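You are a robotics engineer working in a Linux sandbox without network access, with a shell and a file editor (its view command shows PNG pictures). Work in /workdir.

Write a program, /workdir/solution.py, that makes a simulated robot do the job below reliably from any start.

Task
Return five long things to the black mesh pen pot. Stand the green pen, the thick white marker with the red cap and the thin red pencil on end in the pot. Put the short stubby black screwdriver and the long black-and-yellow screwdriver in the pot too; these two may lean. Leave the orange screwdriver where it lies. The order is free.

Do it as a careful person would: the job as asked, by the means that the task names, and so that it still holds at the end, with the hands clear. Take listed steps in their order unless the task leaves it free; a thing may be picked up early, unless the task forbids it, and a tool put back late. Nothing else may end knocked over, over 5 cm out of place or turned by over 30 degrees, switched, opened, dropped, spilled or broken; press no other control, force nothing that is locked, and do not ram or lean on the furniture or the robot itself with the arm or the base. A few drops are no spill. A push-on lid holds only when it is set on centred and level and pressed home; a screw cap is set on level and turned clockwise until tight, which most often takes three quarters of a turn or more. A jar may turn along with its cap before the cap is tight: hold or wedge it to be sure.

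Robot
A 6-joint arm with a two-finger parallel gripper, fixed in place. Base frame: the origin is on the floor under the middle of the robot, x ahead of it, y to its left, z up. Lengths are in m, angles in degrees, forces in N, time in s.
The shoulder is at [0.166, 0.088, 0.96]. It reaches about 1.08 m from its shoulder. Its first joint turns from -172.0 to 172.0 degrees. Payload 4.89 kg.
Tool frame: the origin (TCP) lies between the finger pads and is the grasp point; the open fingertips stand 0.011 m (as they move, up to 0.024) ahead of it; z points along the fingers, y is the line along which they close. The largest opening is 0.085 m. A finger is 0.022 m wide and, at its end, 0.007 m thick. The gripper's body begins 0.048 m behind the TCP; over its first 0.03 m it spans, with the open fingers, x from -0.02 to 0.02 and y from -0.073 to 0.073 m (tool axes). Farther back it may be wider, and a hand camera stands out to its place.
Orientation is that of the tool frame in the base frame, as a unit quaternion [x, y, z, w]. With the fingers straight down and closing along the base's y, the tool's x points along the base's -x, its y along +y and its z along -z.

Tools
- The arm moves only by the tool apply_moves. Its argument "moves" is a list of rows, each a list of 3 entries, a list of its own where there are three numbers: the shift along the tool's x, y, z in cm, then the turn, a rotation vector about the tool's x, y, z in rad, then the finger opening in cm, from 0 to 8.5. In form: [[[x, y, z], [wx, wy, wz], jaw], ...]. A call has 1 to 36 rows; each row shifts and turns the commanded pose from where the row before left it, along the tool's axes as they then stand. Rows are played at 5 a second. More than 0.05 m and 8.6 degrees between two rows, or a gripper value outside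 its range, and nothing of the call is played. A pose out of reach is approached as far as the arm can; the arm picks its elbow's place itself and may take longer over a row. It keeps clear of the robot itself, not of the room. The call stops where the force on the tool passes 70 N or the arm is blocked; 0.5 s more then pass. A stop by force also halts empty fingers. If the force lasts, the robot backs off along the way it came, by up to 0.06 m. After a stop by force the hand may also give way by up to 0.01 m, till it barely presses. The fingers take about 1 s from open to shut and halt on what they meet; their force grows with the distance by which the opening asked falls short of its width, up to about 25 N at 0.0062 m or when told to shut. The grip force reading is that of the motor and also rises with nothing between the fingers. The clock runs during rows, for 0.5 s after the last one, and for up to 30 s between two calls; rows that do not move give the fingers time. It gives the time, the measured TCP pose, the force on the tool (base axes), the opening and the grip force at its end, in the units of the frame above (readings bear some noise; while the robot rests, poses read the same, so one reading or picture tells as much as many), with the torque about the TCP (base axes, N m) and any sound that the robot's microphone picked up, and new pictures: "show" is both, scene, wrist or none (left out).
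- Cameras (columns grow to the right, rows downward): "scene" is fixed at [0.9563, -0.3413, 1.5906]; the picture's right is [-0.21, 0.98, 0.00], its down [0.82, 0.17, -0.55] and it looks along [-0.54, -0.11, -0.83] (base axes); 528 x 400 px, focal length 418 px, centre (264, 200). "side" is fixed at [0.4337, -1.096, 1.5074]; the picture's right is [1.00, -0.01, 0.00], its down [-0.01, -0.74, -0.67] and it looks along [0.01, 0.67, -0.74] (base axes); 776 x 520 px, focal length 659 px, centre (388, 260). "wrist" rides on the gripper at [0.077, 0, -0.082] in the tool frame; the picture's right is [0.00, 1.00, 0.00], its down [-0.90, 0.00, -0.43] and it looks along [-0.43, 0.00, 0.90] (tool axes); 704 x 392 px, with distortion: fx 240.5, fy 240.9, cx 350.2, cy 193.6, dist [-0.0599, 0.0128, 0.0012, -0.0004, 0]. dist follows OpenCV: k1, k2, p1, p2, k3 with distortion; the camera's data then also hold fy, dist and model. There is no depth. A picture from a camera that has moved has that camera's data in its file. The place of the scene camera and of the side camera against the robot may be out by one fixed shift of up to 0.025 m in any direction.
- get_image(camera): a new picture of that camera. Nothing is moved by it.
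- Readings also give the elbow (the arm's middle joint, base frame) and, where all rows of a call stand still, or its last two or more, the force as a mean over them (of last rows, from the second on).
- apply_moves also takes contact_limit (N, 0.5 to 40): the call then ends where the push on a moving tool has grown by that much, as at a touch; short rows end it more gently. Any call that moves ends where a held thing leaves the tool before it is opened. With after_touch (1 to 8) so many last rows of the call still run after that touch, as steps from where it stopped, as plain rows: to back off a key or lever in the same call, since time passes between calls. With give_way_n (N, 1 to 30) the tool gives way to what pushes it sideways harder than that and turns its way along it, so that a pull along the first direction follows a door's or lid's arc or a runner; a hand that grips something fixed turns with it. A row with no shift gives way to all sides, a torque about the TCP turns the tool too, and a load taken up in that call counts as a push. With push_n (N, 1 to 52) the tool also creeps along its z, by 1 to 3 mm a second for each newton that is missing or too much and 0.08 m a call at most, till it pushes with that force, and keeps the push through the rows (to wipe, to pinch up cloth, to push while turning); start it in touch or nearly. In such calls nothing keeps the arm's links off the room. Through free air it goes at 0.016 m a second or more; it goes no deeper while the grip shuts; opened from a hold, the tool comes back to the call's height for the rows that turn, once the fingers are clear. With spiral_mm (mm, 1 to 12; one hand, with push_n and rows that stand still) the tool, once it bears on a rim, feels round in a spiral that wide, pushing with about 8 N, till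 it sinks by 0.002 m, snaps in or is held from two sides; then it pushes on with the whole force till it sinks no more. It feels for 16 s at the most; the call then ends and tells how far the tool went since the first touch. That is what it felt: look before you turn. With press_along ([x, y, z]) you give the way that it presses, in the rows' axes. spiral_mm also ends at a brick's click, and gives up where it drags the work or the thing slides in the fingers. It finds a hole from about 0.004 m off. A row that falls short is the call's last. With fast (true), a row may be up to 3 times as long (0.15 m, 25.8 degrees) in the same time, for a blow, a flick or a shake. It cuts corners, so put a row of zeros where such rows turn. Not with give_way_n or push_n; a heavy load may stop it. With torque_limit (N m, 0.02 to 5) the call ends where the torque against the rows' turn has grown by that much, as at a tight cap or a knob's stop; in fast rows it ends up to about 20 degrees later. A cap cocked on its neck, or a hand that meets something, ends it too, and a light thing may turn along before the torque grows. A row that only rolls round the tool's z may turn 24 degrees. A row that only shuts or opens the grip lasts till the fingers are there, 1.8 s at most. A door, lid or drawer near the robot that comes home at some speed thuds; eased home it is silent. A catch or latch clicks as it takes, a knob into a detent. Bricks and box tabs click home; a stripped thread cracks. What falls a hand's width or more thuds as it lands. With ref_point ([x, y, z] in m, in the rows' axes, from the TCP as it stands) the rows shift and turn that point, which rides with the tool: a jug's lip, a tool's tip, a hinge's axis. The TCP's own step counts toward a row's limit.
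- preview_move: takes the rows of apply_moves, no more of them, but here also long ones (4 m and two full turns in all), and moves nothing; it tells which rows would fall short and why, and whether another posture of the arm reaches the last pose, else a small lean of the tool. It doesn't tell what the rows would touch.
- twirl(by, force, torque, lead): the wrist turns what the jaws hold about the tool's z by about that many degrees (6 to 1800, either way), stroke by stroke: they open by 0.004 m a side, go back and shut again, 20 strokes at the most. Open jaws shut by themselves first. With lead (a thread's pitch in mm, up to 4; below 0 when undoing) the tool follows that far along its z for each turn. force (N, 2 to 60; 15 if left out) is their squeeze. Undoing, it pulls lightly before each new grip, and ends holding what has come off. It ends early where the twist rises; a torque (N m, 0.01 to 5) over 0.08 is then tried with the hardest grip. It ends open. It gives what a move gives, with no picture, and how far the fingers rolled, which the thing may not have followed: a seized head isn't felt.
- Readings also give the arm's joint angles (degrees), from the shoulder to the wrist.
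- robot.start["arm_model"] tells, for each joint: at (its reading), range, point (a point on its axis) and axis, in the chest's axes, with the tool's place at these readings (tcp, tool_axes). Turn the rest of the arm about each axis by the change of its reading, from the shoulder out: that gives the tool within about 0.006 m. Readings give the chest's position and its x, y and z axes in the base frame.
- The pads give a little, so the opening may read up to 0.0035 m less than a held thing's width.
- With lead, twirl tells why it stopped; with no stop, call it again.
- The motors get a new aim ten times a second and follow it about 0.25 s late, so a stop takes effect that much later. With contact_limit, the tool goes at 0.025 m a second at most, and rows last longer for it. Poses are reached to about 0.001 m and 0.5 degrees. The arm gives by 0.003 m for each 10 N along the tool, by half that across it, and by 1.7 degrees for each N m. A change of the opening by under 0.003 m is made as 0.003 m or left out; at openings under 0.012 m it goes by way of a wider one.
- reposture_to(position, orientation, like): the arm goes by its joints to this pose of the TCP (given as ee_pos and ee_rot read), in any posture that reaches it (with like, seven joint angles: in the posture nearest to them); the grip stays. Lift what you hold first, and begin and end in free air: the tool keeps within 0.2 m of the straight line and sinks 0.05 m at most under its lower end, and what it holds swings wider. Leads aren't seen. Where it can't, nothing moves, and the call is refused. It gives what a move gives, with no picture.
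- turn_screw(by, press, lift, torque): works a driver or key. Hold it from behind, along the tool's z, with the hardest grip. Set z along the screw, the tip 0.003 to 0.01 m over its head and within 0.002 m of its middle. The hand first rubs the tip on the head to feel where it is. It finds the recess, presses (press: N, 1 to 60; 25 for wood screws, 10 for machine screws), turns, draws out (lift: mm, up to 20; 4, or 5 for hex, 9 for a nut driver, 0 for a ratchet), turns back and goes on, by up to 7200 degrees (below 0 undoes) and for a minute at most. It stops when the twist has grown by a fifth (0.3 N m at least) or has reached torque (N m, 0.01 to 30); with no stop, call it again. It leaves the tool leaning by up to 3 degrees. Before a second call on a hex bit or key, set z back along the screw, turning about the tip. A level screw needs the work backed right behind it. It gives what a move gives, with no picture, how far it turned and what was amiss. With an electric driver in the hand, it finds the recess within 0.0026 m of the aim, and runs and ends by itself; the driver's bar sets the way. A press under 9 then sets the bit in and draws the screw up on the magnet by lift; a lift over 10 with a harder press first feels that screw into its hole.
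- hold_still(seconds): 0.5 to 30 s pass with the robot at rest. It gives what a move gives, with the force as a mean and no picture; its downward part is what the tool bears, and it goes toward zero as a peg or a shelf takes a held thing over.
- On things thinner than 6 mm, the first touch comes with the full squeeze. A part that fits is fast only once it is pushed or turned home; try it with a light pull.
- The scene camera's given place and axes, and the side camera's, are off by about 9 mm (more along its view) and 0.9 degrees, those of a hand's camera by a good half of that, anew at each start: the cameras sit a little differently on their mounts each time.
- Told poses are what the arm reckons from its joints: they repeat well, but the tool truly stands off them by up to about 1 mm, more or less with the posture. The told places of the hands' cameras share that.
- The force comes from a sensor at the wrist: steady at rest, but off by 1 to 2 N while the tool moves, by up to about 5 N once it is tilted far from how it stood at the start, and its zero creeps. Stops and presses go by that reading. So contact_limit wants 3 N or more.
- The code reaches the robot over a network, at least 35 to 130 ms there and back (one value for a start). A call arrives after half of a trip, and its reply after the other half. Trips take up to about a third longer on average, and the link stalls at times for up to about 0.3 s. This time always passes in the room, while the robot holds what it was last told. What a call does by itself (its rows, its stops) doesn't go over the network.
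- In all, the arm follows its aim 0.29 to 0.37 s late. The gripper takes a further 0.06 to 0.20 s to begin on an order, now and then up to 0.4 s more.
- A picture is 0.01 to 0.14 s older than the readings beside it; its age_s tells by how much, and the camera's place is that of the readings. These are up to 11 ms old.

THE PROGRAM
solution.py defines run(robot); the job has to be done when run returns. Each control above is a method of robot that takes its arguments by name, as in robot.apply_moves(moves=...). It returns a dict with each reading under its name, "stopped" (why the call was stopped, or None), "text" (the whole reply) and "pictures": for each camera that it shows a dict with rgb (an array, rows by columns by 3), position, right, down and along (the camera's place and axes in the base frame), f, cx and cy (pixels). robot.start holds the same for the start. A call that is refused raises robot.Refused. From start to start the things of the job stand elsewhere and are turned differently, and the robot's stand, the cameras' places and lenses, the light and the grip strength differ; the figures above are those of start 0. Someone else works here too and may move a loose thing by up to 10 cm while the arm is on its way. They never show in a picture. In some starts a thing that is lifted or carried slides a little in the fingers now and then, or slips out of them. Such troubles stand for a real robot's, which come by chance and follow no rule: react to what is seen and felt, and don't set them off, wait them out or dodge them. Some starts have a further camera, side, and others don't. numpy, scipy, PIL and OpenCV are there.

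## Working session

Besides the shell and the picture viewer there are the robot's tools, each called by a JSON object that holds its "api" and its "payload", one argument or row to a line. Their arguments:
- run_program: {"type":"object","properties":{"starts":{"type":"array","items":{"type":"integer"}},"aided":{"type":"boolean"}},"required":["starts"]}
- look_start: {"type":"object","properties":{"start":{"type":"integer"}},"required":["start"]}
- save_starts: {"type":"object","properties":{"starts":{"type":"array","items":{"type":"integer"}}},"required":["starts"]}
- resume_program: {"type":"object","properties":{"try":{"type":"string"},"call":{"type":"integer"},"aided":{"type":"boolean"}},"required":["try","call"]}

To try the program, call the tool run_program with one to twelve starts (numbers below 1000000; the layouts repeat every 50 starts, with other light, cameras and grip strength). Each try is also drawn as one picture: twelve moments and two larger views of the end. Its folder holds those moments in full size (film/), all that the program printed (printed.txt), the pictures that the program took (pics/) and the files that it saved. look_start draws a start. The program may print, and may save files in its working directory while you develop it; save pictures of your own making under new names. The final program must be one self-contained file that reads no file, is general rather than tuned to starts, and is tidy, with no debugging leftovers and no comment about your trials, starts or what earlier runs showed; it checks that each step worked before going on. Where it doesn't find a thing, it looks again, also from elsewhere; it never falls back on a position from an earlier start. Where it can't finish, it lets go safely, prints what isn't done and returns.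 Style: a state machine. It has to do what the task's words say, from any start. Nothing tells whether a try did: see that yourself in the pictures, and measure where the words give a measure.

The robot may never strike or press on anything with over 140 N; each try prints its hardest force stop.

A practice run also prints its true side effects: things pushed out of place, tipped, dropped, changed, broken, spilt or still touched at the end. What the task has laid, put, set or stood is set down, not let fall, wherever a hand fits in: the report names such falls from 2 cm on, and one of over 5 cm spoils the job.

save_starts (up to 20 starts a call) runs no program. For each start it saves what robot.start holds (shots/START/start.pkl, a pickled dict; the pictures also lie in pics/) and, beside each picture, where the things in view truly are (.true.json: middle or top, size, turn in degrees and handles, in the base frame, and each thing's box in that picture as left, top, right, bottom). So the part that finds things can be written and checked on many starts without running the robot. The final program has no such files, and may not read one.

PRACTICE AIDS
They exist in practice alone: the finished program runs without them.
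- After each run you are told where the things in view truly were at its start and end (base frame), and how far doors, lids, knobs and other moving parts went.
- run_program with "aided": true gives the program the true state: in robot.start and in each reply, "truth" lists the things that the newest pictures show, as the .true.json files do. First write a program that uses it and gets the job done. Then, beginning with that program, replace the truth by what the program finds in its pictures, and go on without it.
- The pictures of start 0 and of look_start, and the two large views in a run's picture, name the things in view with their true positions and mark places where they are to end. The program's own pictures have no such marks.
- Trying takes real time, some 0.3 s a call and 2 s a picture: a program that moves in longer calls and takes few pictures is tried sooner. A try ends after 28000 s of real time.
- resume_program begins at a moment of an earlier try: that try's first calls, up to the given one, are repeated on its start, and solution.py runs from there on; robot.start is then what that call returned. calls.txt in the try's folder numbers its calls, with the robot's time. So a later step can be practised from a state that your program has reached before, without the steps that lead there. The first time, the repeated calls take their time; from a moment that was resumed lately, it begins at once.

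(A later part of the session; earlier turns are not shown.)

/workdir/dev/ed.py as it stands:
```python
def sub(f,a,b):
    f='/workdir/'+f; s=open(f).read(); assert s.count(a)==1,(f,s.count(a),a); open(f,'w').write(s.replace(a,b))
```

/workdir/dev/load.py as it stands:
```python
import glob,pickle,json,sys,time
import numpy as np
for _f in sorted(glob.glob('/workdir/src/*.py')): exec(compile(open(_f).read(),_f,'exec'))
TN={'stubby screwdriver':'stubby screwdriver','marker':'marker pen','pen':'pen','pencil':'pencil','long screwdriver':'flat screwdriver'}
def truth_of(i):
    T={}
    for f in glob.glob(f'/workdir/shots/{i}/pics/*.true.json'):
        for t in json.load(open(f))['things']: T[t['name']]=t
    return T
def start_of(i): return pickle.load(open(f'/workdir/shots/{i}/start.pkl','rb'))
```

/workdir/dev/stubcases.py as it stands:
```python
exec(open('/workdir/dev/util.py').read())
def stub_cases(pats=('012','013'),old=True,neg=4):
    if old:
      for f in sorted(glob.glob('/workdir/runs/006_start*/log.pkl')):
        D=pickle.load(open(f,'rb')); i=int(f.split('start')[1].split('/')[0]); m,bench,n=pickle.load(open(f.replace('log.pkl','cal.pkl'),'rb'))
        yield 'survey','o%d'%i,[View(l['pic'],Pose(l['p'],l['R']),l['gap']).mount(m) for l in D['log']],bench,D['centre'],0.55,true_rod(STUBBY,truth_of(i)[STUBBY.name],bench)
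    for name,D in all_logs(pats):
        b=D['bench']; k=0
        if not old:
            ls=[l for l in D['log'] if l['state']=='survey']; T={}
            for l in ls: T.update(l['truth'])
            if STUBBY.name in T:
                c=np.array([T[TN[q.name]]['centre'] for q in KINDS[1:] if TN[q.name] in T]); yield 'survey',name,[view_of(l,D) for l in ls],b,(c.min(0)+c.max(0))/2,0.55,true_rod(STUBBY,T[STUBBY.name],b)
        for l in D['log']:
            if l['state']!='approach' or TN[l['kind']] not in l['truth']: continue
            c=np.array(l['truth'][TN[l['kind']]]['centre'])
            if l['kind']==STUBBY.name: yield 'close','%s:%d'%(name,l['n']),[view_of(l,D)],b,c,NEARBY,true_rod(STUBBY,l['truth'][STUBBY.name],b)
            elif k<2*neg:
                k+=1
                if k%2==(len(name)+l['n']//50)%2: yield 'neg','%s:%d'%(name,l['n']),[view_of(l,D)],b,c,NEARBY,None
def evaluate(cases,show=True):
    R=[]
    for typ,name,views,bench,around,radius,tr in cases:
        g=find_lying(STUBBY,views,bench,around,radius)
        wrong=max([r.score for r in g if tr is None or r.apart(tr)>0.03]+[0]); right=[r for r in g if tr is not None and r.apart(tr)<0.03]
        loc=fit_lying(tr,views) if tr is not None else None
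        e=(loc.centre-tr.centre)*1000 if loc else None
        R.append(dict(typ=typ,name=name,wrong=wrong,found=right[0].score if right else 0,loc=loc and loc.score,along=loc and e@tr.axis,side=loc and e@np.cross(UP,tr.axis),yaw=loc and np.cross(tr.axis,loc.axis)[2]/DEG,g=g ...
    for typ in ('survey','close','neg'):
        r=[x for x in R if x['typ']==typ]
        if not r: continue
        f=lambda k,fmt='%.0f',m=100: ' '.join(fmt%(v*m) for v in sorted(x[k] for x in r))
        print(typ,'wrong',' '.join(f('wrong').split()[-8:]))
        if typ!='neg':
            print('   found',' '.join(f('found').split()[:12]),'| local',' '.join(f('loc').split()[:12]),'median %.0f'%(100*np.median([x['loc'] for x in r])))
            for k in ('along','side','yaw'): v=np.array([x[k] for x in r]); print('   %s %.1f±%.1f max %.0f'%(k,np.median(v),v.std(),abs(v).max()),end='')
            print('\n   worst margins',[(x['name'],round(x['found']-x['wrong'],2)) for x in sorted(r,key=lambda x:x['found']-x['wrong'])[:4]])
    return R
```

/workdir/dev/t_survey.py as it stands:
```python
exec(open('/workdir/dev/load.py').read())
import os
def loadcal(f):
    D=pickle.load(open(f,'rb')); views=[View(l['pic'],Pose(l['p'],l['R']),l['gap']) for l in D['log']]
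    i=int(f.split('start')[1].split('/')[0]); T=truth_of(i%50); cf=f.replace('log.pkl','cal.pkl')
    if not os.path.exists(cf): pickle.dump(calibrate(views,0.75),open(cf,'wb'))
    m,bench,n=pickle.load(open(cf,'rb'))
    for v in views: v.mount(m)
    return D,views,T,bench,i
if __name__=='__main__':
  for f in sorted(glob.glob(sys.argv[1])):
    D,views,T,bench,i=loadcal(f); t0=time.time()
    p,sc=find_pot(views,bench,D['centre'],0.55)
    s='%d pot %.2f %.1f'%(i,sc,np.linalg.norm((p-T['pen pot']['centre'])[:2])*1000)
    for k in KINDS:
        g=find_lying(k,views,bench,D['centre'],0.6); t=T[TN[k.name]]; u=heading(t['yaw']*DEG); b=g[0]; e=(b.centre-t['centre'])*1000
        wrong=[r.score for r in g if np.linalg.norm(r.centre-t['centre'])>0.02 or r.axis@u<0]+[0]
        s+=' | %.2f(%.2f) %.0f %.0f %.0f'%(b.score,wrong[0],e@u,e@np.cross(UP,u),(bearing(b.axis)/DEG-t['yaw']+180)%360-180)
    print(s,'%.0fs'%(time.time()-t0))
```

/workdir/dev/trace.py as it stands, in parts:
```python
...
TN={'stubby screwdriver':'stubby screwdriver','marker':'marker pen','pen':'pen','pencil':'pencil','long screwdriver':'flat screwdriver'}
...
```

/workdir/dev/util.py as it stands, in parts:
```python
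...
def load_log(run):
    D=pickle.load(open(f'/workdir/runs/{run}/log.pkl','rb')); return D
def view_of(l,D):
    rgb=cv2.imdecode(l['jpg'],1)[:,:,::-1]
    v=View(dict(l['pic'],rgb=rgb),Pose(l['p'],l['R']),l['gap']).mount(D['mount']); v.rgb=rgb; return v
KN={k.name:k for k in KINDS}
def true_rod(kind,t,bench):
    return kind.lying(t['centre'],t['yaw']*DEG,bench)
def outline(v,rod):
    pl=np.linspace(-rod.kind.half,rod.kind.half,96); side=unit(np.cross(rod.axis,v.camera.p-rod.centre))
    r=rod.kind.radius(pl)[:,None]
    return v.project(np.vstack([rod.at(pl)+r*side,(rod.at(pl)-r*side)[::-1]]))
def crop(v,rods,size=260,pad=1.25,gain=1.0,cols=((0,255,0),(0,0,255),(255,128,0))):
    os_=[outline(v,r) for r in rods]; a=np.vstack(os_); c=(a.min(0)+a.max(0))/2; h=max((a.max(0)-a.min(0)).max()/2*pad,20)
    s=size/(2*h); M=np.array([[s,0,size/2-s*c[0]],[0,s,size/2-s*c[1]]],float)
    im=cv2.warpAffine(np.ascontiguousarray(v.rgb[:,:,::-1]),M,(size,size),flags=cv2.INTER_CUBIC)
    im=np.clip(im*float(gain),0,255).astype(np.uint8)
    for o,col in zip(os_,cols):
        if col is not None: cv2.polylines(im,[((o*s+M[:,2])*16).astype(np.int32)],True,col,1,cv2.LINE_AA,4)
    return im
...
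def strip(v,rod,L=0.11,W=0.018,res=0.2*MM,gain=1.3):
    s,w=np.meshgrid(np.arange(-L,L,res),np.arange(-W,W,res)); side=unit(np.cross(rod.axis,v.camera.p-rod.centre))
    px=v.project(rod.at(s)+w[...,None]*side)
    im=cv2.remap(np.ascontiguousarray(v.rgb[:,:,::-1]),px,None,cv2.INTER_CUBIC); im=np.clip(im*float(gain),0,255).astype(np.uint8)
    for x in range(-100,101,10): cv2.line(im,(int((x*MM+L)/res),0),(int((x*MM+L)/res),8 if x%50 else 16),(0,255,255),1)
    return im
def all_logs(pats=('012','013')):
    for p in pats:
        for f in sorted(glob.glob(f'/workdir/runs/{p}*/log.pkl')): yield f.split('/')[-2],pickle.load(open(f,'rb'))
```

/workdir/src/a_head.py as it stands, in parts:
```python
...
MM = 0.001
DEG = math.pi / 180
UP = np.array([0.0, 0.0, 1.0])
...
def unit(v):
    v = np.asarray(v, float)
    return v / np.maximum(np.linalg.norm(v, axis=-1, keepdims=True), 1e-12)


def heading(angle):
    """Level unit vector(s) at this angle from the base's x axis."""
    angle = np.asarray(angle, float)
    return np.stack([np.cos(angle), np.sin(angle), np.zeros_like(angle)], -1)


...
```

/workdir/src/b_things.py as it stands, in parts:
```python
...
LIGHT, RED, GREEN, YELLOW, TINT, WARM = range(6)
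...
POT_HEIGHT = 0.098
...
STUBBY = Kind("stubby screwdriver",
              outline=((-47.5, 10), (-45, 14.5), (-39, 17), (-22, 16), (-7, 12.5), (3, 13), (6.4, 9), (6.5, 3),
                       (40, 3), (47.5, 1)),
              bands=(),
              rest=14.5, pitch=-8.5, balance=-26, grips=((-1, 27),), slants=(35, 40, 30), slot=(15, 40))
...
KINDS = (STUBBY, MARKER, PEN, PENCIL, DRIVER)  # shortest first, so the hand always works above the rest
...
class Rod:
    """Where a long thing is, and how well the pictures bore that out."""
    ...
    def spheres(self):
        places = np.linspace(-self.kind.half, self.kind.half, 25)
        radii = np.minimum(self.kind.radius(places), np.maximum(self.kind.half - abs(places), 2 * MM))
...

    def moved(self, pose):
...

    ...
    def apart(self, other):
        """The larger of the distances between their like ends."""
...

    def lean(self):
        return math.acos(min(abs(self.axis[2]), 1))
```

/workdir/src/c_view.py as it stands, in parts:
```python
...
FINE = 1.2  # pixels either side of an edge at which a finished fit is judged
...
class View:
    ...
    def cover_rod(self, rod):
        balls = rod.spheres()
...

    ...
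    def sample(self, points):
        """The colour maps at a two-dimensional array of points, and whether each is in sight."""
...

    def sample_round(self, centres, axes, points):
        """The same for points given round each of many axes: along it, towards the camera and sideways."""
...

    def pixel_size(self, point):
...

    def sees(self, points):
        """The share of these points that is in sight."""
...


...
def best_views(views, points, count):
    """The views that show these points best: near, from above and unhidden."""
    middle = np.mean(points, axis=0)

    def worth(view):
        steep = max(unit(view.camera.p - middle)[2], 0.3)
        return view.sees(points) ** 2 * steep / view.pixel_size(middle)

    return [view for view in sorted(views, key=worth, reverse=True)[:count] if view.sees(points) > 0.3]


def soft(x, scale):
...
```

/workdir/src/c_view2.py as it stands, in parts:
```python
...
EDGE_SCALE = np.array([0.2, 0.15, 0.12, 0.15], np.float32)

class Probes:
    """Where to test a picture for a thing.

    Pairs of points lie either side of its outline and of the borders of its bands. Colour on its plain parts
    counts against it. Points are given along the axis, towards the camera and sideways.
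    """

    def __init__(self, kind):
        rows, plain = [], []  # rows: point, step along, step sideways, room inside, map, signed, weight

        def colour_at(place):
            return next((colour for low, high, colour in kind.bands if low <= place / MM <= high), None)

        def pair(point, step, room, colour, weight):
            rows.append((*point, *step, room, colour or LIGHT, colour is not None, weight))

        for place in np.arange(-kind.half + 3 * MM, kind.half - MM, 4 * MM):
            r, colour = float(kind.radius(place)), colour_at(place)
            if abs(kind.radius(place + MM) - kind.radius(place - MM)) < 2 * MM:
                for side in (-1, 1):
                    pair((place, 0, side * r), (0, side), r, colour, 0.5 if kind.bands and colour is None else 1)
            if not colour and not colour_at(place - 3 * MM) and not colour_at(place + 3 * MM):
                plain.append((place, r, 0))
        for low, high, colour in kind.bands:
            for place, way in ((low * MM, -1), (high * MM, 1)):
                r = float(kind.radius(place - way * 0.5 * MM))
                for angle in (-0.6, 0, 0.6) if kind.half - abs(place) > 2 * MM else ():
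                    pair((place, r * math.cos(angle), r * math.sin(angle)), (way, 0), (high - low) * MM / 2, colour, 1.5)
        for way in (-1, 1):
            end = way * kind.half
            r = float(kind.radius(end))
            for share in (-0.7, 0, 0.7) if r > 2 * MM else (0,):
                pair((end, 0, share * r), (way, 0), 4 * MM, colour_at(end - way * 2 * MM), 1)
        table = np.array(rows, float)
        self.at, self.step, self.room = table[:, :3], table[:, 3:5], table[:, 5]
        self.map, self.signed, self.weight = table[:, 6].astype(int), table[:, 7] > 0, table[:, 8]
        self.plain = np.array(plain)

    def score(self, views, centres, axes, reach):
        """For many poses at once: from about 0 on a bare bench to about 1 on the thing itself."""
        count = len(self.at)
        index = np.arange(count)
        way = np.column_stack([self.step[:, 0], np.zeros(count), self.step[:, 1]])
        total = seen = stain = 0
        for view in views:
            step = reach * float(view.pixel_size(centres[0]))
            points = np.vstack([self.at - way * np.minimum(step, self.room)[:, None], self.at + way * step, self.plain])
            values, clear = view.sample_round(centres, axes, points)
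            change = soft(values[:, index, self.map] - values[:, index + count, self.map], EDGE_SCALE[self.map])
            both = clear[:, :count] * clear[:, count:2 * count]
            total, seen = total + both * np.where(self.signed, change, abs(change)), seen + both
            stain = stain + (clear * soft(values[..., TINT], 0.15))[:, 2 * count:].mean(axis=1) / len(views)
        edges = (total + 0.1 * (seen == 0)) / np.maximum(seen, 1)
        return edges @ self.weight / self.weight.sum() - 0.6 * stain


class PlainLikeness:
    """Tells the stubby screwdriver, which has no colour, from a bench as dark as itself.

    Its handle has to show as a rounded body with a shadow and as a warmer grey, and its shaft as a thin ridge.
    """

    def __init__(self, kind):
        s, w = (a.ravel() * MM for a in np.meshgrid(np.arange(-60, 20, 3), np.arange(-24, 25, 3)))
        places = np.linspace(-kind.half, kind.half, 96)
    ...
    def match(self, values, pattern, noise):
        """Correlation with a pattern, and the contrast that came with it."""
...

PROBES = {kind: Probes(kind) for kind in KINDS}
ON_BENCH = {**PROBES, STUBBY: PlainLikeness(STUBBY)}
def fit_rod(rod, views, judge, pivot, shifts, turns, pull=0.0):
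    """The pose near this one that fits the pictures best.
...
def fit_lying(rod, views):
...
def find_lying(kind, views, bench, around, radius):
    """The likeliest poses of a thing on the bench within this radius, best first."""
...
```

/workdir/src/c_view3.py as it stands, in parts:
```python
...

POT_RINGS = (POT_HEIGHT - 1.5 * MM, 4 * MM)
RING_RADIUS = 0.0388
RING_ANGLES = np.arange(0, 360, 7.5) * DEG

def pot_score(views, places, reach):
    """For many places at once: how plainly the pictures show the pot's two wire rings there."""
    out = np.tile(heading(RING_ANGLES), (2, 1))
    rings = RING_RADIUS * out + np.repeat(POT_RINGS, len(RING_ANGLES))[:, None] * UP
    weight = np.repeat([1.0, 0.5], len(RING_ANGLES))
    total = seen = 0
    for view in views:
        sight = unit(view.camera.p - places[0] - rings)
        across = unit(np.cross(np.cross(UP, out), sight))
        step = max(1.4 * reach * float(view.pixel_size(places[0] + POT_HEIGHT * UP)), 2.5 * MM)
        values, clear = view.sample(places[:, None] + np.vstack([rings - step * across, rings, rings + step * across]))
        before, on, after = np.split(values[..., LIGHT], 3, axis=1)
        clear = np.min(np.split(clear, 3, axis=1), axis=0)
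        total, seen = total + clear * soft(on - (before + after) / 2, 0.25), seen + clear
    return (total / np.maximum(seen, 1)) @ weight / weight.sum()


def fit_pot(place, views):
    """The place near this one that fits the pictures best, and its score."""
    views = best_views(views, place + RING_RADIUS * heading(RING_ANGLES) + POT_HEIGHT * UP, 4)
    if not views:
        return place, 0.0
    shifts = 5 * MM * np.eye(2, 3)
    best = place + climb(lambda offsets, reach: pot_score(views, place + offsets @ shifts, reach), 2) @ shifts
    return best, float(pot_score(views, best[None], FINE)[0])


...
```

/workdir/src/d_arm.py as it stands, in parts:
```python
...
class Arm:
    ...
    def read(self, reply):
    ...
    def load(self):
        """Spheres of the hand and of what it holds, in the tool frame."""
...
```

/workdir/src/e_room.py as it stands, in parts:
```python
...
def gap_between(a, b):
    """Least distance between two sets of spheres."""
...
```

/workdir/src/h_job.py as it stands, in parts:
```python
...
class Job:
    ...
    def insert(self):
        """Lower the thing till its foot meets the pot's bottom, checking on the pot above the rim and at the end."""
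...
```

```bash
cd /workdir; cp -r src /tmp/src_v1; python3 - <<'EOF'
import sys; sys.path.insert(0,'dev')
from ed import sub
s=open('src/c_view2.py').read()
a=s.index('class Probes:'); b=s.index('class PlainLikeness:')
new='''class Probes:
    """Where to test a picture for a thing.

    Pairs of points lie either side of its outline and of the borders of its bands. A plain edge counts by how much
    sharper it is than what lies just outside it, and colour on plain parts counts against the thing.
    Points are given along the axis, towards the camera and sideways.
    """

    def __init__(self, kind, crosswise=1.0):
        rows, plain = [], []  # rows: point, step along, step sideways, room inside, bulge, map, signed, weight

        def colour_at(place):
            return next((colour for low, high, colour in kind.bands if low <= place / MM <= high), None)

        def pair(point, step, room, colour, weight, bulge=0.0):
            rows.append((*point, *step, room, bulge, colour or LIGHT, colour is not None, weight))

        for place in np.arange(-kind.half + 3 * MM, kind.half - MM, 4 * MM):
            r, colour = float(kind.radius(place)), colour_at(place)
            if abs(kind.radius(place + MM) - kind.radius(place - MM)) < 2 * MM:
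                for side in (-1, 1):
                    pair((place, 0, side * r), (0, side), r, colour, 0.5 if kind.bands and colour is None else 1)
            if not colour and not colour_at(place - 3 * MM) and not colour_at(place + 3 * MM):
                plain.append((place, r, 0))
        for low, high, colour in kind.bands:
            for place, way in ((low * MM, -1), (high * MM, 1)):
                r = float(kind.radius(place - way * 0.5 * MM))
                for angle in (-0.6, 0, 0.6) if kind.half - abs(place) > 2 * MM else ():
                    pair((place, r * math.cos(angle), r * math.sin(angle)), (way, 0), (high - low) * MM / 2, colour,
                         1.5 * crosswise)
        for way in (-1, 1):
            end = way * kind.half
            r = float(kind.radius(end))
            for angle in (-0.8, -0.3, 0.3, 0.8) if r > 3 * MM else (0,):
                pair((end, 0, r * math.sin(angle)), (way, 0), 4 * MM, colour_at(end - way * 2 * MM), crosswise,
                     -way * r * math.cos(angle))
        table = np.array(rows, float)
        self.at, self.room, self.bulge = table[:, :3], table[:, 5], np.outer(table[:, 6], [0, 1, 0])
        self.way = np.column_stack([table[:, 3], np.zeros(len(table)), table[:, 4]])
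        self.map, self.signed, self.weight = table[:, 7].astype(int), table[:, 8] > 0, table[:, 9]
        self.plain = np.array(plain)

    def score(self, views, centres, axes, reach):
        """For many poses at once: from about 0 on a bare bench to about 1 on the thing itself."""
        count, scale = len(self.at), EDGE_SCALE[self.map]
        index = np.arange(count)
        total = seen = stain = 0
        for view in views:
            step = reach * float(view.pixel_size(centres[0]))
            at = self.at + np.sign(axes[0] @ (view.camera.p - centres[0])) * self.bulge
            values, clear = view.sample_round(centres, axes, np.vstack(
                [at - self.way * np.minimum(step, self.room)[:, None], at + self.way * step, at + 3 * self.way * step,
                 self.plain]))
            inside, outside, beyond = (values[:, index + part * count, self.map] for part in range(3))
            change = soft(inside - outside, scale)
            both = clear[:, :count] * clear[:, count:2 * count]
            total = total + both * np.where(self.signed, change, abs(change) - abs(soft(outside - beyond, scale)))
            seen = seen + both
            stain = stain + (clear * soft(values[..., TINT], 0.15))[:, 3 * count:].mean(axis=1) / len(views)
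        return (total / np.maximum(seen, 1)) @ self.weight / self.weight.sum() - 0.6 * stain


'''
open('src/c_view2.py','w').write(s[:a]+new+s[b:])
EOF
cat > dev/t_lr.py <<'EOF'
exec(open('/workdir/dev/stubcases.py').read())
class PL2(PlainLikeness):
    def __init__(s,kind):
        super().__init__(kind); s.outline=Probes(kind,1.5)
        pl=np.arange(-42,4,4)*MM; r=kind.radius(pl); z=0*pl
        s.body=np.vstack([np.column_stack([pl,z,-r+1.5*MM]),np.column_stack([pl,r*0.8,z]),np.column_stack([pl,z,r-1.5*MM])])
    def cues(self,views,centres,axes,reach):
        total = seen = 0
        for view in views:
            pixel = float(view.pixel_size(centres[0]))
            beside = np.array([0, 0, 2.5 * MM + reach * pixel])
            values, clear = view.sample_round(centres, axes, np.vstack([self.line - beside, self.line, self.line + beside, self.patch]))
            left, line, right, patch = np.split(values, len(self.line) * np.arange(1, 4), axis=1)
            rise = line - (left + right) / 2
            ridge = soft(np.maximum(abs(rise) - abs(left - right) / 2, 0)[..., LIGHT], 0.15)
            a,m,b=np.split(view.sample_round(centres,axes,self.body)[0][...,LIGHT],3,axis=1)
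            cues = [*self.match(patch[..., LIGHT], self.shading, 0.05),*self.match(patch[..., WARM], self.silhouette, 0.008),
                    ridge[:, self.on_shaft].mean(axis=1), ridge[:, ~self.on_shaft].mean(axis=1),soft(-rise[:, self.on_shaft, WARM], 0.03).mean(axis=1),
                    self.outline.score([view],centres,axes,reach),soft(m-(a+b)/2,0.2).mean(1),soft(abs(np.diff(m,axis=1)),0.2).mean(1)]
            broadside = 1.05 - (axes @ unit(view.camera.p - centres[0])) ** 2
            weight = clear.mean(axis=1) ** 4 * broadside ** 2 * MM / pixel
            total, seen = total + weight * np.array(cues), seen + weight
        return total / (seen + 0.02)
    def score(s,views,centres,axes,reach): return FORM(*s.cues(views,centres,axes,reach))
NAMES='shaded glare warm glow shaft beyond steely edge round rough'.split()
def FORM(shaded,glare,warm,glow,shaft,beyond,steely,edge,rnd,rough):
    return ((shaded + warm + shaft + 2 * np.min([shaded, warm, shaft], axis=0)) / 5 + 0.15 * steely - 0.3 * beyond - np.maximum(glare - 0.4, 0) - 3 * np.maximum(glow - 0.05, 0))*0.6+0.6*edge+0.1*rnd
J=ON_BENCH[STUBBY]=PL2(STUBBY)
def collect(cases):
    rows=[]
    for c in cases:
        typ,name,views,bench,around,radius,tr=c
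        g=find_lying(STUBBY,views,bench,around,radius)+([fit_lying(tr,views)] if tr else [])
        for i,r in enumerate(g):
            y=tr is not None and r.apart(tr)<0.03
            if y and i<len(g)-1: continue
            vs=best_views(views,r.spheres()[:,:3],4)
            if vs: rows.append((typ,name,y,J.cues(vs,r.centre[None],r.axis[None],FINE)[:,0],r.score))
    return rows
if __name__=='__main__':
    import itertools
    rows=collect(itertools.chain(stub_cases(),(c for c in stub_cases(old=False) if c[0]=='survey')))
    pickle.dump(rows,open('/tmp/rows.pkl','wb'))
    np.set_printoptions(precision=2,suppress=True,linewidth=150); print(NAMES)
    for sv in (True,False):
        for y in (True,False):
            X=np.array([np.append(r[3],r[4]) for r in rows if (r[0]=='survey')==sv and r[2]==y]); print('survey' if sv else 'close',y,len(X)); print(np.percentile(X,[10,50,90] if y else [50,90,99],axis=0))
EOF
python3 dev/t_lr.py
```

```text
['shaded', 'glare', 'warm', 'glow', 'shaft', 'beyond', 'steely', 'edge', 'round', 'rough']
survey True 18
[[0.41 0.29 0.56 0.02 0.65 0.   0.12 0.27 0.86 0.22 0.62]
 [0.72 0.31 0.66 0.03 0.78 0.04 0.44 0.35 0.91 0.33 0.74]
 [0.83 0.34 0.73 0.04 0.89 0.14 0.58 0.43 0.94 0.37 0.84]]
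survey False 87
[[0.47 0.27 0.44 0.03 0.24 0.04 0.08 0.1  0.54 0.26 0.28]
 [0.71 0.56 0.63 0.04 0.64 0.13 0.54 0.2  0.9  0.58 0.39]
 [0.76 0.58 0.68 0.18 0.9  0.32 0.83 0.33 0.95 0.64 0.48]]
close True 34
[[0.29 0.22 0.38 0.02 0.64 0.   0.18 0.16 0.75 0.16 0.48]
 [0.49 0.29 0.63 0.04 0.87 0.01 0.4  0.28 0.85 0.24 0.63]
 [0.73 0.4  0.84 0.05 0.94 0.06 0.77 0.38 0.9  0.34 0.72]]
close False 300
[[0.38 0.16 0.35 0.02 0.22 0.   0.13 0.07 0.43 0.2  0.25]
 [0.58 0.32 0.51 0.07 0.57 0.04 0.5  0.15 0.76 0.31 0.32]
 [0.69 0.45 0.6  0.19 0.85 0.11 0.77 0.24 0.91 0.5  0.45]]
```

```bash
cd /workdir; cat > dev/t_lr2.py <<'EOF'
import pickle,numpy as np
from scipy.optimize import minimize
rows=[r for r in pickle.load(open('/tmp/rows.pkl','rb')) if not(r[2] and r[1] in('012_start0:40','012_start0:43'))]
N='shaded glare warm glow shaft beyond steely edge round rough'.split()
X=np.array([r[3] for r in rows]); y=np.array([r[2] for r in rows])*2-1.; sv=np.array([r[0]=='survey' for r in rows]); s0=np.array([r[4] for r in rows])
np.set_printoptions(precision=2,suppress=True,linewidth=150)
def rep(s,t):
    print(t,'pos',np.sort(s[y>0])[:6],'neg',np.sort(s[y<0])[-6:],'med %.2f'%np.median(s[y>0]))
rep(s0,'now')
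for cols in (range(10),(0,2,4,7,8),(2,4,7,8),(2,3,4,7,8),(2,3,4,5,7,8,9)):
    cols=list(cols); A=X[:,cols]
    f=lambda w:(np.where(y>0,4,1)*np.logaddexp(0,-y*(A@w[1:]+w[0]))).sum()+0.02*(w[1:]**2).sum()
    w=minimize(f,np.zeros(len(cols)+1)).x; k=np.median((A@w[1:])[y>0])/0.75
    print(dict(zip([N[c] for c in cols],(w[1:]/k).round(2).tolist()))); rep(A@w[1:]/k,'  ')
for r in sorted([r for r in rows if not r[2]],key=lambda r:-r[4])[:6]: print(r[1],r[3],round(r[4],2))
print()
for r in sorted([r for r in rows if r[2]],key=lambda r:r[4])[:5]: print(r[1],r[3],round(r[4],2))
EOF
python3 dev/t_lr2.py
```

```text
now pos [0.47 0.48 0.48 0.51 0.51 0.52] neg [0.45 0.46 0.48 0.5  0.51 0.55] med 0.67
{'shaded': -0.05, 'glare': -0.18, 'warm': 0.4, 'glow': -0.43, 'shaft': 0.29, 'beyond': -0.32, 'steely': 0.13, 'edge': 0.21, 'round': 0.26, 'rough': 0.06}
   pos [0.6  0.61 0.62 0.62 0.63 0.68] neg [0.58 0.58 0.61 0.62 0.66 0.66] med 0.75
{'shaded': -0.15, 'warm': 0.43, 'shaft': 0.35, 'edge': 0.25, 'round': 0.21}
   pos [0.57 0.57 0.6  0.6  0.61 0.64] neg [0.6  0.62 0.64 0.68 0.68 0.74] med 0.75
{'warm': 0.37, 'shaft': 0.37, 'edge': 0.22, 'round': 0.17}
   pos [0.58 0.58 0.6  0.61 0.62 0.65] neg [0.63 0.64 0.68 0.71 0.72 0.76] med 0.75
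{'warm': 0.36, 'glow': -0.52, 'shaft': 0.39, 'edge': 0.2, 'round': 0.18}
   pos [0.57 0.58 0.61 0.62 0.63 0.65] neg [0.59 0.61 0.62 0.64 0.67 0.7 ] med 0.75
{'warm': 0.35, 'glow': -0.41, 'shaft': 0.38, 'beyond': -0.35, 'edge': 0.25, 'round': 0.18, 'rough': -0.0}
   pos [0.57 0.58 0.61 0.61 0.62 0.63] neg [0.55 0.58 0.59 0.59 0.66 0.69] med 0.75
013_start5:161 [0.64 0.41 0.33 0.12 0.94 0.   0.55 0.4  0.91 0.25] 0.55
013_start7:82 [0.5  0.38 0.29 0.02 0.71 0.   0.55 0.25 0.6  0.29] 0.51
013_start6 [0.34 0.27 0.35 0.03 0.86 0.13 0.77 0.22 0.5  0.25] 0.5
o9 [0.62 0.42 0.5  0.16 0.94 0.19 0.7  0.33 0.95 0.31] 0.48
013_start4 [0.35 0.28 0.54 0.02 0.7  0.   0.53 0.12 0.6  0.23] 0.46
013_start7:22 [0.36 0.25 0.59 0.04 0.51 0.01 0.6  0.17 0.35 0.32] 0.45

012_start1:25 [ 0.22  0.29  0.85  0.05  0.89  0.   -0.01  0.17  0.9   0.22] 0.47
012_start0:25 [0.31 0.21 0.34 0.02 0.75 0.01 0.23 0.22 0.88 0.33] 0.48
013_start7:25 [0.38 0.26 0.52 0.05 0.77 0.   0.63 0.17 0.43 0.51] 0.48
013_start5:25 [0.05 0.28 0.49 0.03 0.92 0.06 0.2  0.38 0.91 0.36] 0.51
013_start4:44 [0.48 0.44 0.45 0.03 0.78 0.   0.65 0.15 0.75 0.23] 0.51
```

```bash
cd /workdir; cat > /tmp/t.py <<'EOF'
exec(open('/workdir/dev/t_lr.py').read().split("if __name__")[0])
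ims=[]
for run,n in (('013_start4',25),('013_start5',25),('013_start4',44),('013_start2',25)):
    D=load_log(run); l=[l for l in D['log'] if l['n']==n][0]; v=view_of(l,D); r=true_rod(STUBBY,l['truth'][STUBBY.name],D['bench'])
    f=fit_rod(r,[v],J.outline,0,[2*MM*r.axis,2*MM*np.cross(UP,r.axis)],[3*DEG*UP]); print(f.score,(f.centre-r.centre)@r.axis, r.axis@unit(v.camera.p-r.centre),v.pixel_size(r.centre))
    im=strip(v,f,L=0.06,W=0.024,gain=1.2)
    for sg in (-1,1):
        for p in np.linspace(-.0475,.0475,60): cv2.circle(im,(int((p+0.06)/0.2e-3),int((0.024+sg*STUBBY.radius(p))/0.2e-3)),1,(255,255,0),-1)
    ims.append(im)
top=np.vstack([np.hstack(ims[:2]),np.hstack(ims[2:])]); ims=[]
for run,n in (('013_start5',161),('013_start7',82),('013_start7',22),('013_start7',25),('013_start6',0),('013_start4',0)):
    for typ,name,views,bench,around,radius,tr in stub_cases([run],old=False,neg=9):
        if name==('%s:%d'%(run,n) if n else run):
            g=[r for r in find_lying(STUBBY,views,bench,around,radius) if tr is None or r.apart(tr)>0.03][0]
            ims.append(crop(best_views(views,g.spheres()[:,:3],1)[0],[g],200,pad=1.8,gain=1.3))
while len(ims)<6: ims.append(ims[0]*0)
cv2.imwrite('/workdir/dev/a.png',np.vstack([top,np.hstack(ims)]))
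EOF
python3 /tmp/t.py
```

```text
0.2687188785209834 0.0005003336214101594 0.19950172917623937 0.0005948182879859061
0.4113558764769652 0.0008441544583795615 0.21512260790354296 0.0005897925053425248
0.35287835943364654 0.0009847259229686374 0.267708609126189 0.0007325807250860425
0.24495292044131556 0.0016697091555642589 0.25187927033087854 0.0006822409572570765
```

View /workdir/dev/a.png

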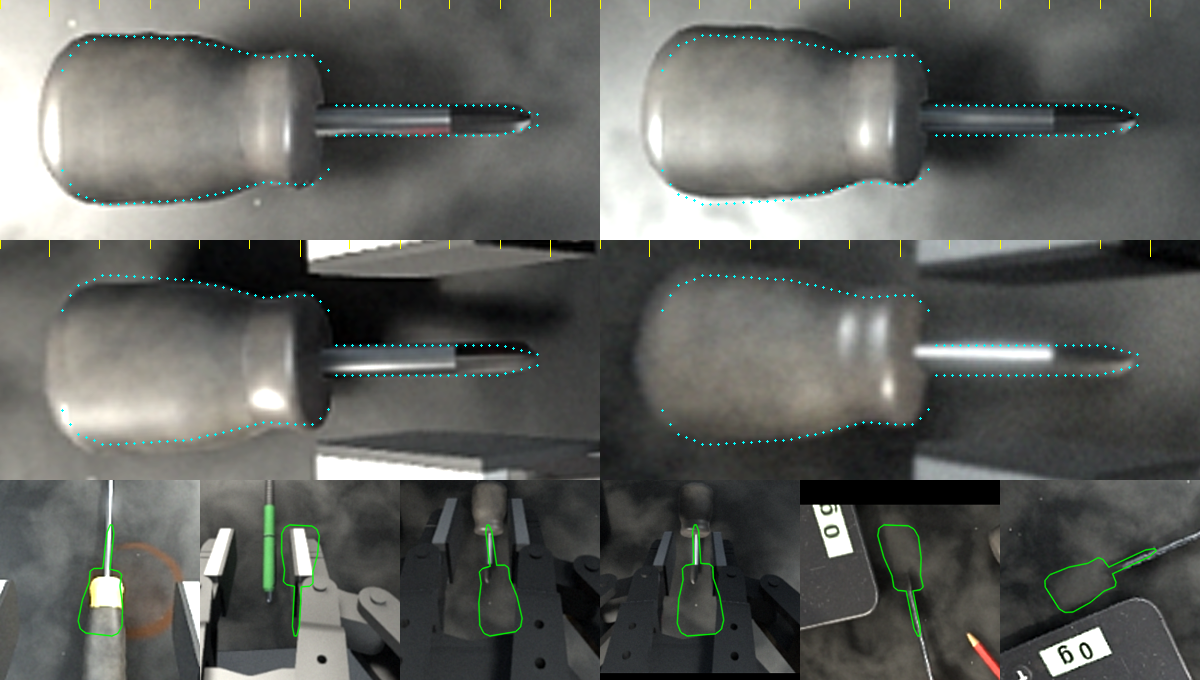

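```bash
cd /workdir; python3 - <<'EOF'
import sys; sys.path.insert(0,'dev')
from ed import sub
sub('src/b_things.py','''              outline=((-47.5, 10), (-45, 14.5), (-39, 17), (-22, 16), (-7, 12.5), (3, 13), (6.4, 9), (6.5, 3),
                       (40, 3), (47.5, 1)),''','''              outline=((-47.5, 11), (-44, 15.3), (-38, 17.2), (-22, 16.7), (-8, 13), (0, 13.6), (3.9, 10), (4, 3),
                       (41, 3), (47.5, 1)),''')
s=open('src/c_view2.py').read()
a=s.index('class PlainLikeness:'); b=s.index('PROBES = ')
new='''class PlainLikeness:
    """Tells the stubby screwdriver, which has no colour, from a bench as dark as itself.

    Its handle has to show as a rounded body of a warmer grey with a sharp outline, and its shaft as a thin ridge.
    """

    def __init__(self, kind):
        self.outline = Probes(kind, 2)
        s, w = (a.ravel() * MM for a in np.meshgrid(np.arange(-61, 18, 3), np.arange(-24, 25, 3)))
        handle = (s > -kind.half - 2 * MM) & (kind.radius(s) > np.maximum(abs(w), 5 * MM))
        keep = handle | (s < 0) | (abs(w) > 4 * MM)
        self.patch = np.column_stack([s, np.zeros_like(s), w])[keep]
        self.trend = np.linalg.qr(self.patch + [0, 1, 0])[0]
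        self.silhouette = unit(self.flat(1.0 * handle[keep]))
        self.line = np.r_[9:45:3, 54:71:4][:, None] * [MM, 0, 0]
        self.on_shaft = self.line[:, 0] < kind.half
        places = np.arange(-42, 2, 4) * MM
        self.flanks = [np.column_stack([places, 0 * places, side * (kind.radius(places) - 1.5 * MM)])
                       for side in (-1, 0, 1)]

    def flat(self, values):
        return values - values @ self.trend @ self.trend.T

    def score(self, views, centres, axes, reach):
        total = seen = 0
        for view in views:
            pixel = float(view.pixel_size(centres[0]))
            beside = np.array([0, 0, 2.5 * MM + reach * pixel])
            parts = [self.line - beside, self.line, self.line + beside, *self.flanks, self.patch]
            values, clear = view.sample_round(centres, axes, np.vstack(parts))
            cuts = np.cumsum([len(part) for part in parts])[:-1]
            left, line, right, near, crest, far, patch = np.split(values, cuts, axis=1)
            rise = line - (left + right) / 2
            ridge = soft(np.maximum(abs(rise) - abs(left - right) / 2, 0)[..., LIGHT], 0.15)
            warmth = self.flat(patch[..., WARM])
            glow = warmth.std(axis=1)
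            cues = [warmth @ self.silhouette / np.hypot(glow, 0.008) / math.sqrt(len(self.patch)), glow,
                    soft((crest - (near + far) / 2)[..., LIGHT], 0.2).mean(axis=1),
                    ridge[:, self.on_shaft].mean(axis=1), ridge[:, ~self.on_shaft].mean(axis=1),
                    soft(-rise[:, self.on_shaft, WARM], 0.03).mean(axis=1),
                    self.outline.score([view], centres, axes, max(reach, 1.6))]
            broadside = 1.05 - (axes @ unit(view.camera.p - centres[0])) ** 2
            weight = clear[:, :cuts[-1]].mean(axis=1) ** 6 * broadside ** 2 * MM / pixel
            total, seen = total + weight * np.array(cues), seen + weight
        self.last = warm, glow, rounded, shaft, beyond, steely, sharp = total / (seen + 0.03)
        return (0.2 * (warm + shaft + np.min([warm, shaft, rounded], axis=0)) + 0.1 * (rounded + steely) + 0.5 * sharp
                - 0.3 * beyond - 3 * np.maximum(glow - 0.06, 0))


'''
open('src/c_view2.py','w').write(s[:a]+new+s[b:])
sub('dev/stubcases.py','''        wrong=max(''','''        g=[r for r in g if all(gap_between(r.spheres(),o.spheres())>-8*MM for o in OTHERS)]
        wrong=max(''')
sub('dev/stubcases.py','''def stub_cases(''','''OTHERS=[]
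def others(T,b):
    OTHERS[:]=[true_rod(k,T[TN[k.name]],b) for k in KINDS[1:] if TN[k.name] in T and T[TN[k.name]]['centre'][2]<0.78]
def stub_cases(''')
sub('dev/stubcases.py',"""        yield 'survey','o%d'""","""        others(truth_of(i),bench)
        yield 'survey','o%d'""")
sub('dev/stubcases.py',"""                c=np.array([T[""","""                others(T,b); c=np.array([T[""")
sub('dev/stubcases.py',"""            if l['kind']==STUBBY.name: yield""","""            others(l['truth'],b)
            if l['kind']==STUBBY.name: yield""")
EOF
cat > /tmp/t.py <<'EOF'
exec(open('/workdir/dev/stubcases.py').read())
t=time.time(); evaluate(itertools.chain(stub_cases(),(c for c in stub_cases(old=False) if c[0]=='survey'))); print(time.time()-t)
EOF
python3 /tmp/t.py
```

```text
survey wrong 40 41 41 41 42 43 43 44
   found 63 65 65 66 68 69 72 72 72 72 73 74 | local 62 65 65 66 68 69 72 72 72 72 73 74 median 72
   along 0.8±2.7 max 9   side -0.6±1.6 max 3   yaw 0.2±2.6 max 6
   worst margins [('o3', 0.24), ('o8', 0.24), ('013_start3', 0.28), ('012_start0', 0.29)]
close wrong 38 39 39 39 50 59 59 61
   found 0 0 56 58 59 60 60 63 66 66 70 72 | local 27 28 56 58 60 60 61 62 66 66 70 72 median 74
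   along 2.1±4.6 max 22   side -1.0±2.2 max 9   yaw -0.8±2.4 max 9
   worst margins [('012_start0:43', -0.39), ('012_start0:40', -0.37), ('013_start7:25', -0.01), ('012_start1:22', 0.2)]
neg wrong 37 38 39 40 43 44 45 57
84.91710758209229
```

```bash
cd /workdir; python3 - <<'EOF'
import sys; sys.path.insert(0,'dev')
from ed import sub
sub('src/c_view2.py','''            warmth = self.flat(patch[..., WARM])
''','''            grey = clear[:, cuts[-1]:] * (patch[..., TINT] < 0.15)
            usual = (grey * patch[..., WARM]).sum(axis=1, keepdims=True) / (grey.sum(axis=1, keepdims=True) + 1e-3)
            warmth = self.flat(grey * (patch[..., WARM] - usual))
''')
sub('src/c_view2.py','''                    self.outline.score([view], centres, axes, max(reach, 1.6))]''','''                    soft(crest[..., TINT], 0.2).mean(axis=1), self.outline.score([view], centres, axes, max(reach, 1.6))]''')
sub('src/c_view2.py','''        self.last = warm, glow, rounded, shaft, beyond, steely, sharp = total''','''        warm, glow, rounded, shaft, beyond, steely, tint, sharp = total''')
sub('src/c_view2.py','''- 3 * np.maximum(glow - 0.06, 0))''','''- 3 * np.maximum(glow - 0.06, 0) - np.maximum(tint - 0.25, 0))''')
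sub('src/c_view2.py','''            left, line, right, near, crest, far, patch = np.split(values, cuts, axis=1)
''','''            left, line, right, near, crest, far, patch = np.split(values, cuts, axis=1)
''')
sub('src/b_things.py','''    def lean(self):''','''    def overlap(self, other):
        """The share of its length that, seen from above, lies within the other."""
        mine, theirs = self.spheres(), other.spheres()
        off = np.linalg.norm(mine[:, None, :2] - theirs[:, :2], axis=2) - theirs[:, 3]
        return float((off.min(axis=1) < 3 * MM).mean())

    def lean(self):''')
sub('dev/stubcases.py','gap_between(r.spheres(),o.spheres())>-8*MM','r.overlap(o)<0.3')
sub('src/c_view3.py','''    return (total / np.maximum(seen, 1)) @ weight / weight.sum()
''','''    return (total / np.maximum(seen, 1)) @ weight / np.maximum((seen > 0) @ weight, 0.5 * weight.sum())
''')
sub('src/c_view3.py','''    views = best_views(views, place + RING_RADIUS * heading(RING_ANGLES) + POT_HEIGHT * UP, 4)''','''    views = best_views(views, place + RING_POINTS, 4)''')
sub('src/c_view3.py','''

def pot_score''','''RING_NORMALS = np.tile(heading(RING_ANGLES), (2, 1))
RING_POINTS = RING_RADIUS * RING_NORMALS + np.repeat(POT_RINGS, len(RING_ANGLES))[:, None] * UP


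def pot_score''')
sub('src/c_view3.py','''    out = np.tile(heading(RING_ANGLES), (2, 1))
    rings = RING_RADIUS * out + np.repeat(POT_RINGS, len(RING_ANGLES))[:, None] * UP
''','''    out, rings = RING_NORMALS, RING_POINTS
''')
EOF
python3 /tmp/t.py > /tmp/o1 & cat > dev/t_pot.py <<'EOF'
exec(open('/workdir/dev/util.py').read())
def pot_views(l,D,mask=True):
    v=view_of(l,D)
    if l['held']: v.cover_rod(Rod(KN[l['kind']],*l['held']).moved(v.tool))
    if mask:
        for k,r in l['potted'].items():
            if k!=STUBBY.name: v.cover_rod(Rod(KN[k],*r))
    return v
if __name__=='__main__':
  rng=np.random.default_rng(0); R={}
  for name,D in all_logs(sys.argv[1:] or ['013']):
    for l in D['log']:
        if l['state'] not in('insert','carry') or 'pen pot' not in l['truth'] or not l['held']: continue
        p=np.append(l['truth']['pen pot']['centre'][:2],D['bench']); v=pot_views(l,D,False)
        h=Rod(KN[l['kind']],*l['held']).moved(v.tool); z=h.at(l['end']*h.kind.half)[2]-D['bench']
        q,sc=fit_pot(p,[v]); out=unit(np.append(v.tool.R[:2,2],0))
        fs=[fit_pot(p+rng.uniform(0.025,0.06)*heading(rng.uniform(0,7)),[v]) for _ in range(3)]
        R.setdefault((l['state'],'low' if z<0.05 else 'high',l['kind'][:6]),[]).append((sc,max(f[1] for f in fs if np.linalg.norm(f[0]-p)>0.01 or f[1]<0.01),(q-p)@out*1000,(q-p)@np.cross(UP,out)*1000))
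  for k in sorted(R):
    a=np.array(R[k]); print(k,len(a),'true %.2f %.2f false %.2f  out %.1f±%.1f side %.1f±%.1f'%(a[:,0].min(),np.median(a[:,0]),a[:,1].max(),a[:,2].mean(),a[:,2].std(),a[:,3].mean(),a[:,3].std()))
EOF
python3 dev/t_pot.py 013 012_start1; wait; cat /tmp/o1
```

```text
('carry', 'high', 'long s') 13 true 0.31 0.37 false 0.15  out -0.7±1.3 side 0.1±0.9
('carry', 'high', 'marker') 7 true 0.49 0.57 false 0.15  out -0.2±1.5 side -0.3±1.6
('carry', 'high', 'pen') 7 true 0.40 0.50 false 0.13  out -0.0±1.4 side 0.8±1.1
('carry', 'high', 'pencil') 7 true 0.37 0.46 false 0.12  out 0.5±1.4 side 1.1±0.9
('carry', 'high', 'stubby') 15 true 0.34 0.39 false 0.12  out -0.1±1.3 side 0.3±1.3
('insert', 'high', 'long s') 12 true 0.00 0.37 false 0.19  out 0.9±1.2 side 0.3±0.8
('insert', 'high', 'marker') 7 true 0.00 0.64 false 0.20  out 0.7±0.9 side 1.1±1.0
('insert', 'high', 'pen') 7 true 0.52 0.60 false 0.21  out 0.9±0.9 side 1.5±0.9
('insert', 'high', 'pencil') 7 true 0.44 0.54 false 0.25  out 0.8±0.9 side 1.5±1.0
('insert', 'high', 'stubby') 14 true 0.45 0.49 false 0.38  out 0.4±1.0 side 0.5±1.0
('insert', 'low', 'long s') 6 true 0.32 0.41 false 0.37  out 3.6±1.8 side 2.9±1.5
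('insert', 'low', 'marker') 7 true 0.49 0.68 false 0.38  out 4.1±1.6 side 4.1±1.7
('insert', 'low', 'pen') 7 true 0.56 0.65 false 0.65  out 7.2±1.4 side 4.4±1.1
('insert', 'low', 'pencil') 7 true 0.44 0.50 false 0.30  out 3.4±0.8 side 2.1±1.1
('insert', 'low', 'stubby') 12 true 0.26 0.44 false 0.35  out 4.7±1.4 side 2.2±3.0
survey wrong 41 42 43 44 46 49 54 57
   found 62 65 65 66 69 69 72 72 72 72 73 73 | local 62 65 65 66 69 69 72 72 72 72 73 73 median 72
   along 0.8±2.7 max 9   side -0.4±1.6 max 3   yaw 0.2±2.5 max 5
   worst margins [('013_start7', 0.2), ('o0', 0.23), ('o3', 0.24), ('o8', 0.24)]
close wrong 39 44 46 46 50 53 54 60
   found 47 56 56 58 59 59 60 60 64 66 68 70 | local 49 56 56 58 59 59 60 60 64 66 68 70 median 74
   along 1.6±2.2 max 7   side -1.2±2.2 max 6   yaw -0.7±2.4 max 6
   worst margins [('013_start7:25', 0.06), ('012_start0:43', 0.08), ('012_start0:40', 0.19), ('012_start1:22', 0.2)]
neg wrong 38 39 41 43 43 44 45 55
88.06022548675537
```

```bash
cd /workdir; cat > /tmp/t2.py <<'EOF'
exec(open('/workdir/dev/t_pot.py').read().split("if __name__")[0])
H=np.arange(-6,9,1.0)*MM; Rr=np.arange(35,43,1.0)*MM; acc={}
for name,D in all_logs(['013']):
    for l in D['log']:
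        if l['state'] not in('insert','carry') or 'pen pot' not in l['truth'] or not l['held'] or l['kind'][:4]=='long': continue
        p=np.append(l['truth']['pen pot']['centre'][:2],0.75); v=pot_views(l,D,False); out=heading(RING_ANGLES)
        low=v.camera.p[2]<0.75+0.19
        for ring,h0 in enumerate((0.096,0.004)):
            S=np.zeros((len(H),len(Rr)))
            for i,h in enumerate(H):
                for j,r in enumerate(Rr):
                    pts=p+r*out+(h0+h)*UP; across=unit(np.cross(np.cross(UP,out),unit(v.camera.p-pts))); st=2.5*MM
                    val,cl=v.sample(np.array([pts-st*across,pts,pts+st*across])); val=val[...,LIGHT]
                    S[i,j]=(cl.min(0)*soft(val[1]-(val[0]+val[2])/2,0.25)).mean()
            acc.setdefault((bool(low),ring),[]).append(S)
for k,S in acc.items():
    S=np.mean(S,0); i,j=np.unravel_index(S.argmax(),S.shape); print(k,len(acc[k]),'h',round(((0.096,0.004)[k[1]]+H[i])*1000),'r',Rr[j]*1000,np.round(S[:,j]*100),np.round(S[i]*100))
EOF
python3 /tmp/t2.py
```

```text
(False, 0) 50 h 99 r 39.0 [ 2. -3. -7. -7. -5.  1.  9. 18. 23. 26. 24. 18.  9.  3. -1.] [-18. -12.   2.  19.  26.  20.   3. -11.]
(False, 1) 50 h 11 r 40.0 [ 3.  2.  2.  2.  3.  3.  5.  7. 10. 14. 19. 22. 25. 25. 23.] [ -8. -18. -18.  -2.  19.  25.  13.  -6.]
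(True, 0) 24 h 99 r 40.0 [  5.   4.  -9. -19. -23. -25. -24.  -4.  24.  29.  12.  -9. -10.  -5.
  -3.] [ 6. 13. 19. 24. 26. 29. 25. 13.]
(True, 1) 24 h 12 r 40.0 [ -4.  -7. -10. -13. -16. -18. -21. -25. -26. -22.  -8.  10.  25.  35.
  37.] [-11. -20. -18.   1.  27.  37.  24.  -5.]
```

```bash
cd /workdir; python3 - <<'EOF'
import sys; sys.path.insert(0,'dev')
from ed import sub
sub('src/c_view3.py','''POT_RINGS = (POT_HEIGHT - 1.5 * MM, 4 * MM)
RING_RADIUS = 0.0388''','''POT_RINGS = (0.0988, 0.0115)  # heights of the glints on its rim and on the band round its foot
RING_RADIUS = 0.0395''')
sub('src/c_view3.py','weight = np.repeat([1.0, 0.5], len(RING_ANGLES))','weight = np.repeat([1.0, 0.7], len(RING_ANGLES))')
sub('src/c_view3.py','if view.sees(points) > 0.3' if False else 'views = best_views(views, place + RING_POINTS, 4)','views = best_views(views, place + RING_POINTS, 4)')
EOF
python3 dev/t_pot.py 013 012_start1 > /tmp/o1 & python3 dev/t_survey.py 'runs/006_start*/log.pkl'; wait; cat /tmp/o1
```

```text
0 pot 0.65 1.7 | 0.72(0.50) 1 0 -2 | 0.80(0.31) 1 -1 -0 | 0.59(0.53) -0 1 0 | 0.71(0.56) -0 -0 -0 | 0.47(0.25) -3 1 0 6s
1 pot 0.55 1.8 | 0.72(0.43) 2 -0 -3 | 0.83(0.62) 2 2 -0 | 0.58(0.48) 1 0 -1 | 0.68(0.34) 1 1 -0 | 0.37(0.18) -4 -1 -1 6s
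2 pot 0.59 1.0 | 0.79(0.50) 3 -1 2 | 0.85(0.61) 0 2 0 | 0.57(0.51) 2 0 -1 | 0.74(0.49) 1 1 -0 | 0.39(0.18) -4 0 -1 8s
3 pot 0.70 1.6 | 0.66(0.42) 0 2 -4 | 0.88(0.62) 1 3 1 | 0.62(0.08) 1 2 -0 | 0.66(0.54) 1 -1 0 | 0.41(0.17) -6 -1 -1 6s
4 pot 0.71 2.1 | 0.73(0.45) 0 -1 0 | 0.74(0.54) 0 1 -1 | 0.62(0.44) 0 3 -1 | 0.81(0.62) 3 -1 -0 | 0.45(0.18) -5 0 -0 6s
5 pot 0.68 3.4 | 0.65(0.35) 0 -1 -2 | 0.82(0.59) -1 1 0 | 0.62(0.55) -0 -1 -1 | 0.84(0.63) 3 2 -0 | 0.58(0.24) 1 -1 -0 6s
6 pot 0.62 1.1 | 0.87(0.50) -0 -1 2 | 0.78(0.30) 2 2 -0 | 0.60(0.24) 1 1 0 | 0.62(0.53) 2 -0 -0 | 0.40(0.19) -4 -1 -1 6s
7 pot 0.68 1.8 | 0.81(0.36) 4 2 2 | 0.83(0.62) 1 2 -1 | 0.58(0.52) -1 3 1 | 0.62(0.52) 2 -1 -0 | 0.47(0.21) -2 -2 -0 6s
8 pot 0.74 3.0 | 0.63(0.38) -6 -1 -2 | 0.74(0.59) 2 3 -0 | 0.43(0.37) -0 -3 -4 | 0.79(0.59) 1 2 0 | 0.15(0.15) -111 -3 -175 6s
9 pot 0.77 1.6 | 0.69(0.60) 1 1 0 | 0.76(0.58) 3 1 0 | 0.61(0.40) -1 0 -1 | 0.80(0.60) 1 -1 1 | 0.50(0.20) -5 -1 -0 7s
('carry', 'high', 'long s') 13 true 0.34 0.46 false 0.15  out -0.9±1.0 side 0.2±1.4
('carry', 'high', 'marker') 7 true 0.58 0.74 false 0.15  out -0.3±1.1 side -0.3±1.6
('carry', 'high', 'pen') 7 true 0.48 0.61 false 0.12  out -0.3±1.1 side 0.6±1.2
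('carry', 'high', 'pencil') 7 true 0.39 0.56 false 0.12  out 0.1±1.1 side 1.2±0.9
('carry', 'high', 'stubby') 15 true 0.54 0.57 false 0.13  out 0.0±1.1 side -0.3±1.1
('insert', 'high', 'long s') 12 true 0.00 0.35 false 0.19  out -0.2±0.8 side 0.3±0.8
('insert', 'high', 'marker') 7 true 0.00 0.72 false 0.23  out -0.2±0.9 side 0.8±1.0
('insert', 'high', 'pen') 7 true 0.64 0.68 false 0.21  out -0.5±1.0 side 0.9±0.9
('insert', 'high', 'pencil') 7 true 0.41 0.57 false 0.24  out -0.2±1.1 side 1.3±0.9
('insert', 'high', 'stubby') 14 true 0.65 0.80 false 0.26  out -0.4±1.1 side 0.1±0.9
('insert', 'low', 'long s') 6 true 0.37 0.52 false 0.25  out -2.9±3.6 side -0.2±2.3
('insert', 'low', 'marker') 7 true 0.48 0.73 false 0.40  out -2.7±3.3 side -0.3±2.2
('insert', 'low', 'pen') 7 true 0.58 0.72 false 0.26  out -1.8±0.8 side 0.5±1.1
('insert', 'low', 'pencil') 7 true 0.49 0.54 false 0.25  out -1.9±0.8 side 1.1±1.1
('insert', 'low', 'stubby') 12 true 0.56 0.72 false 0.34  out -1.6±1.3 side 0.3±1.1
```

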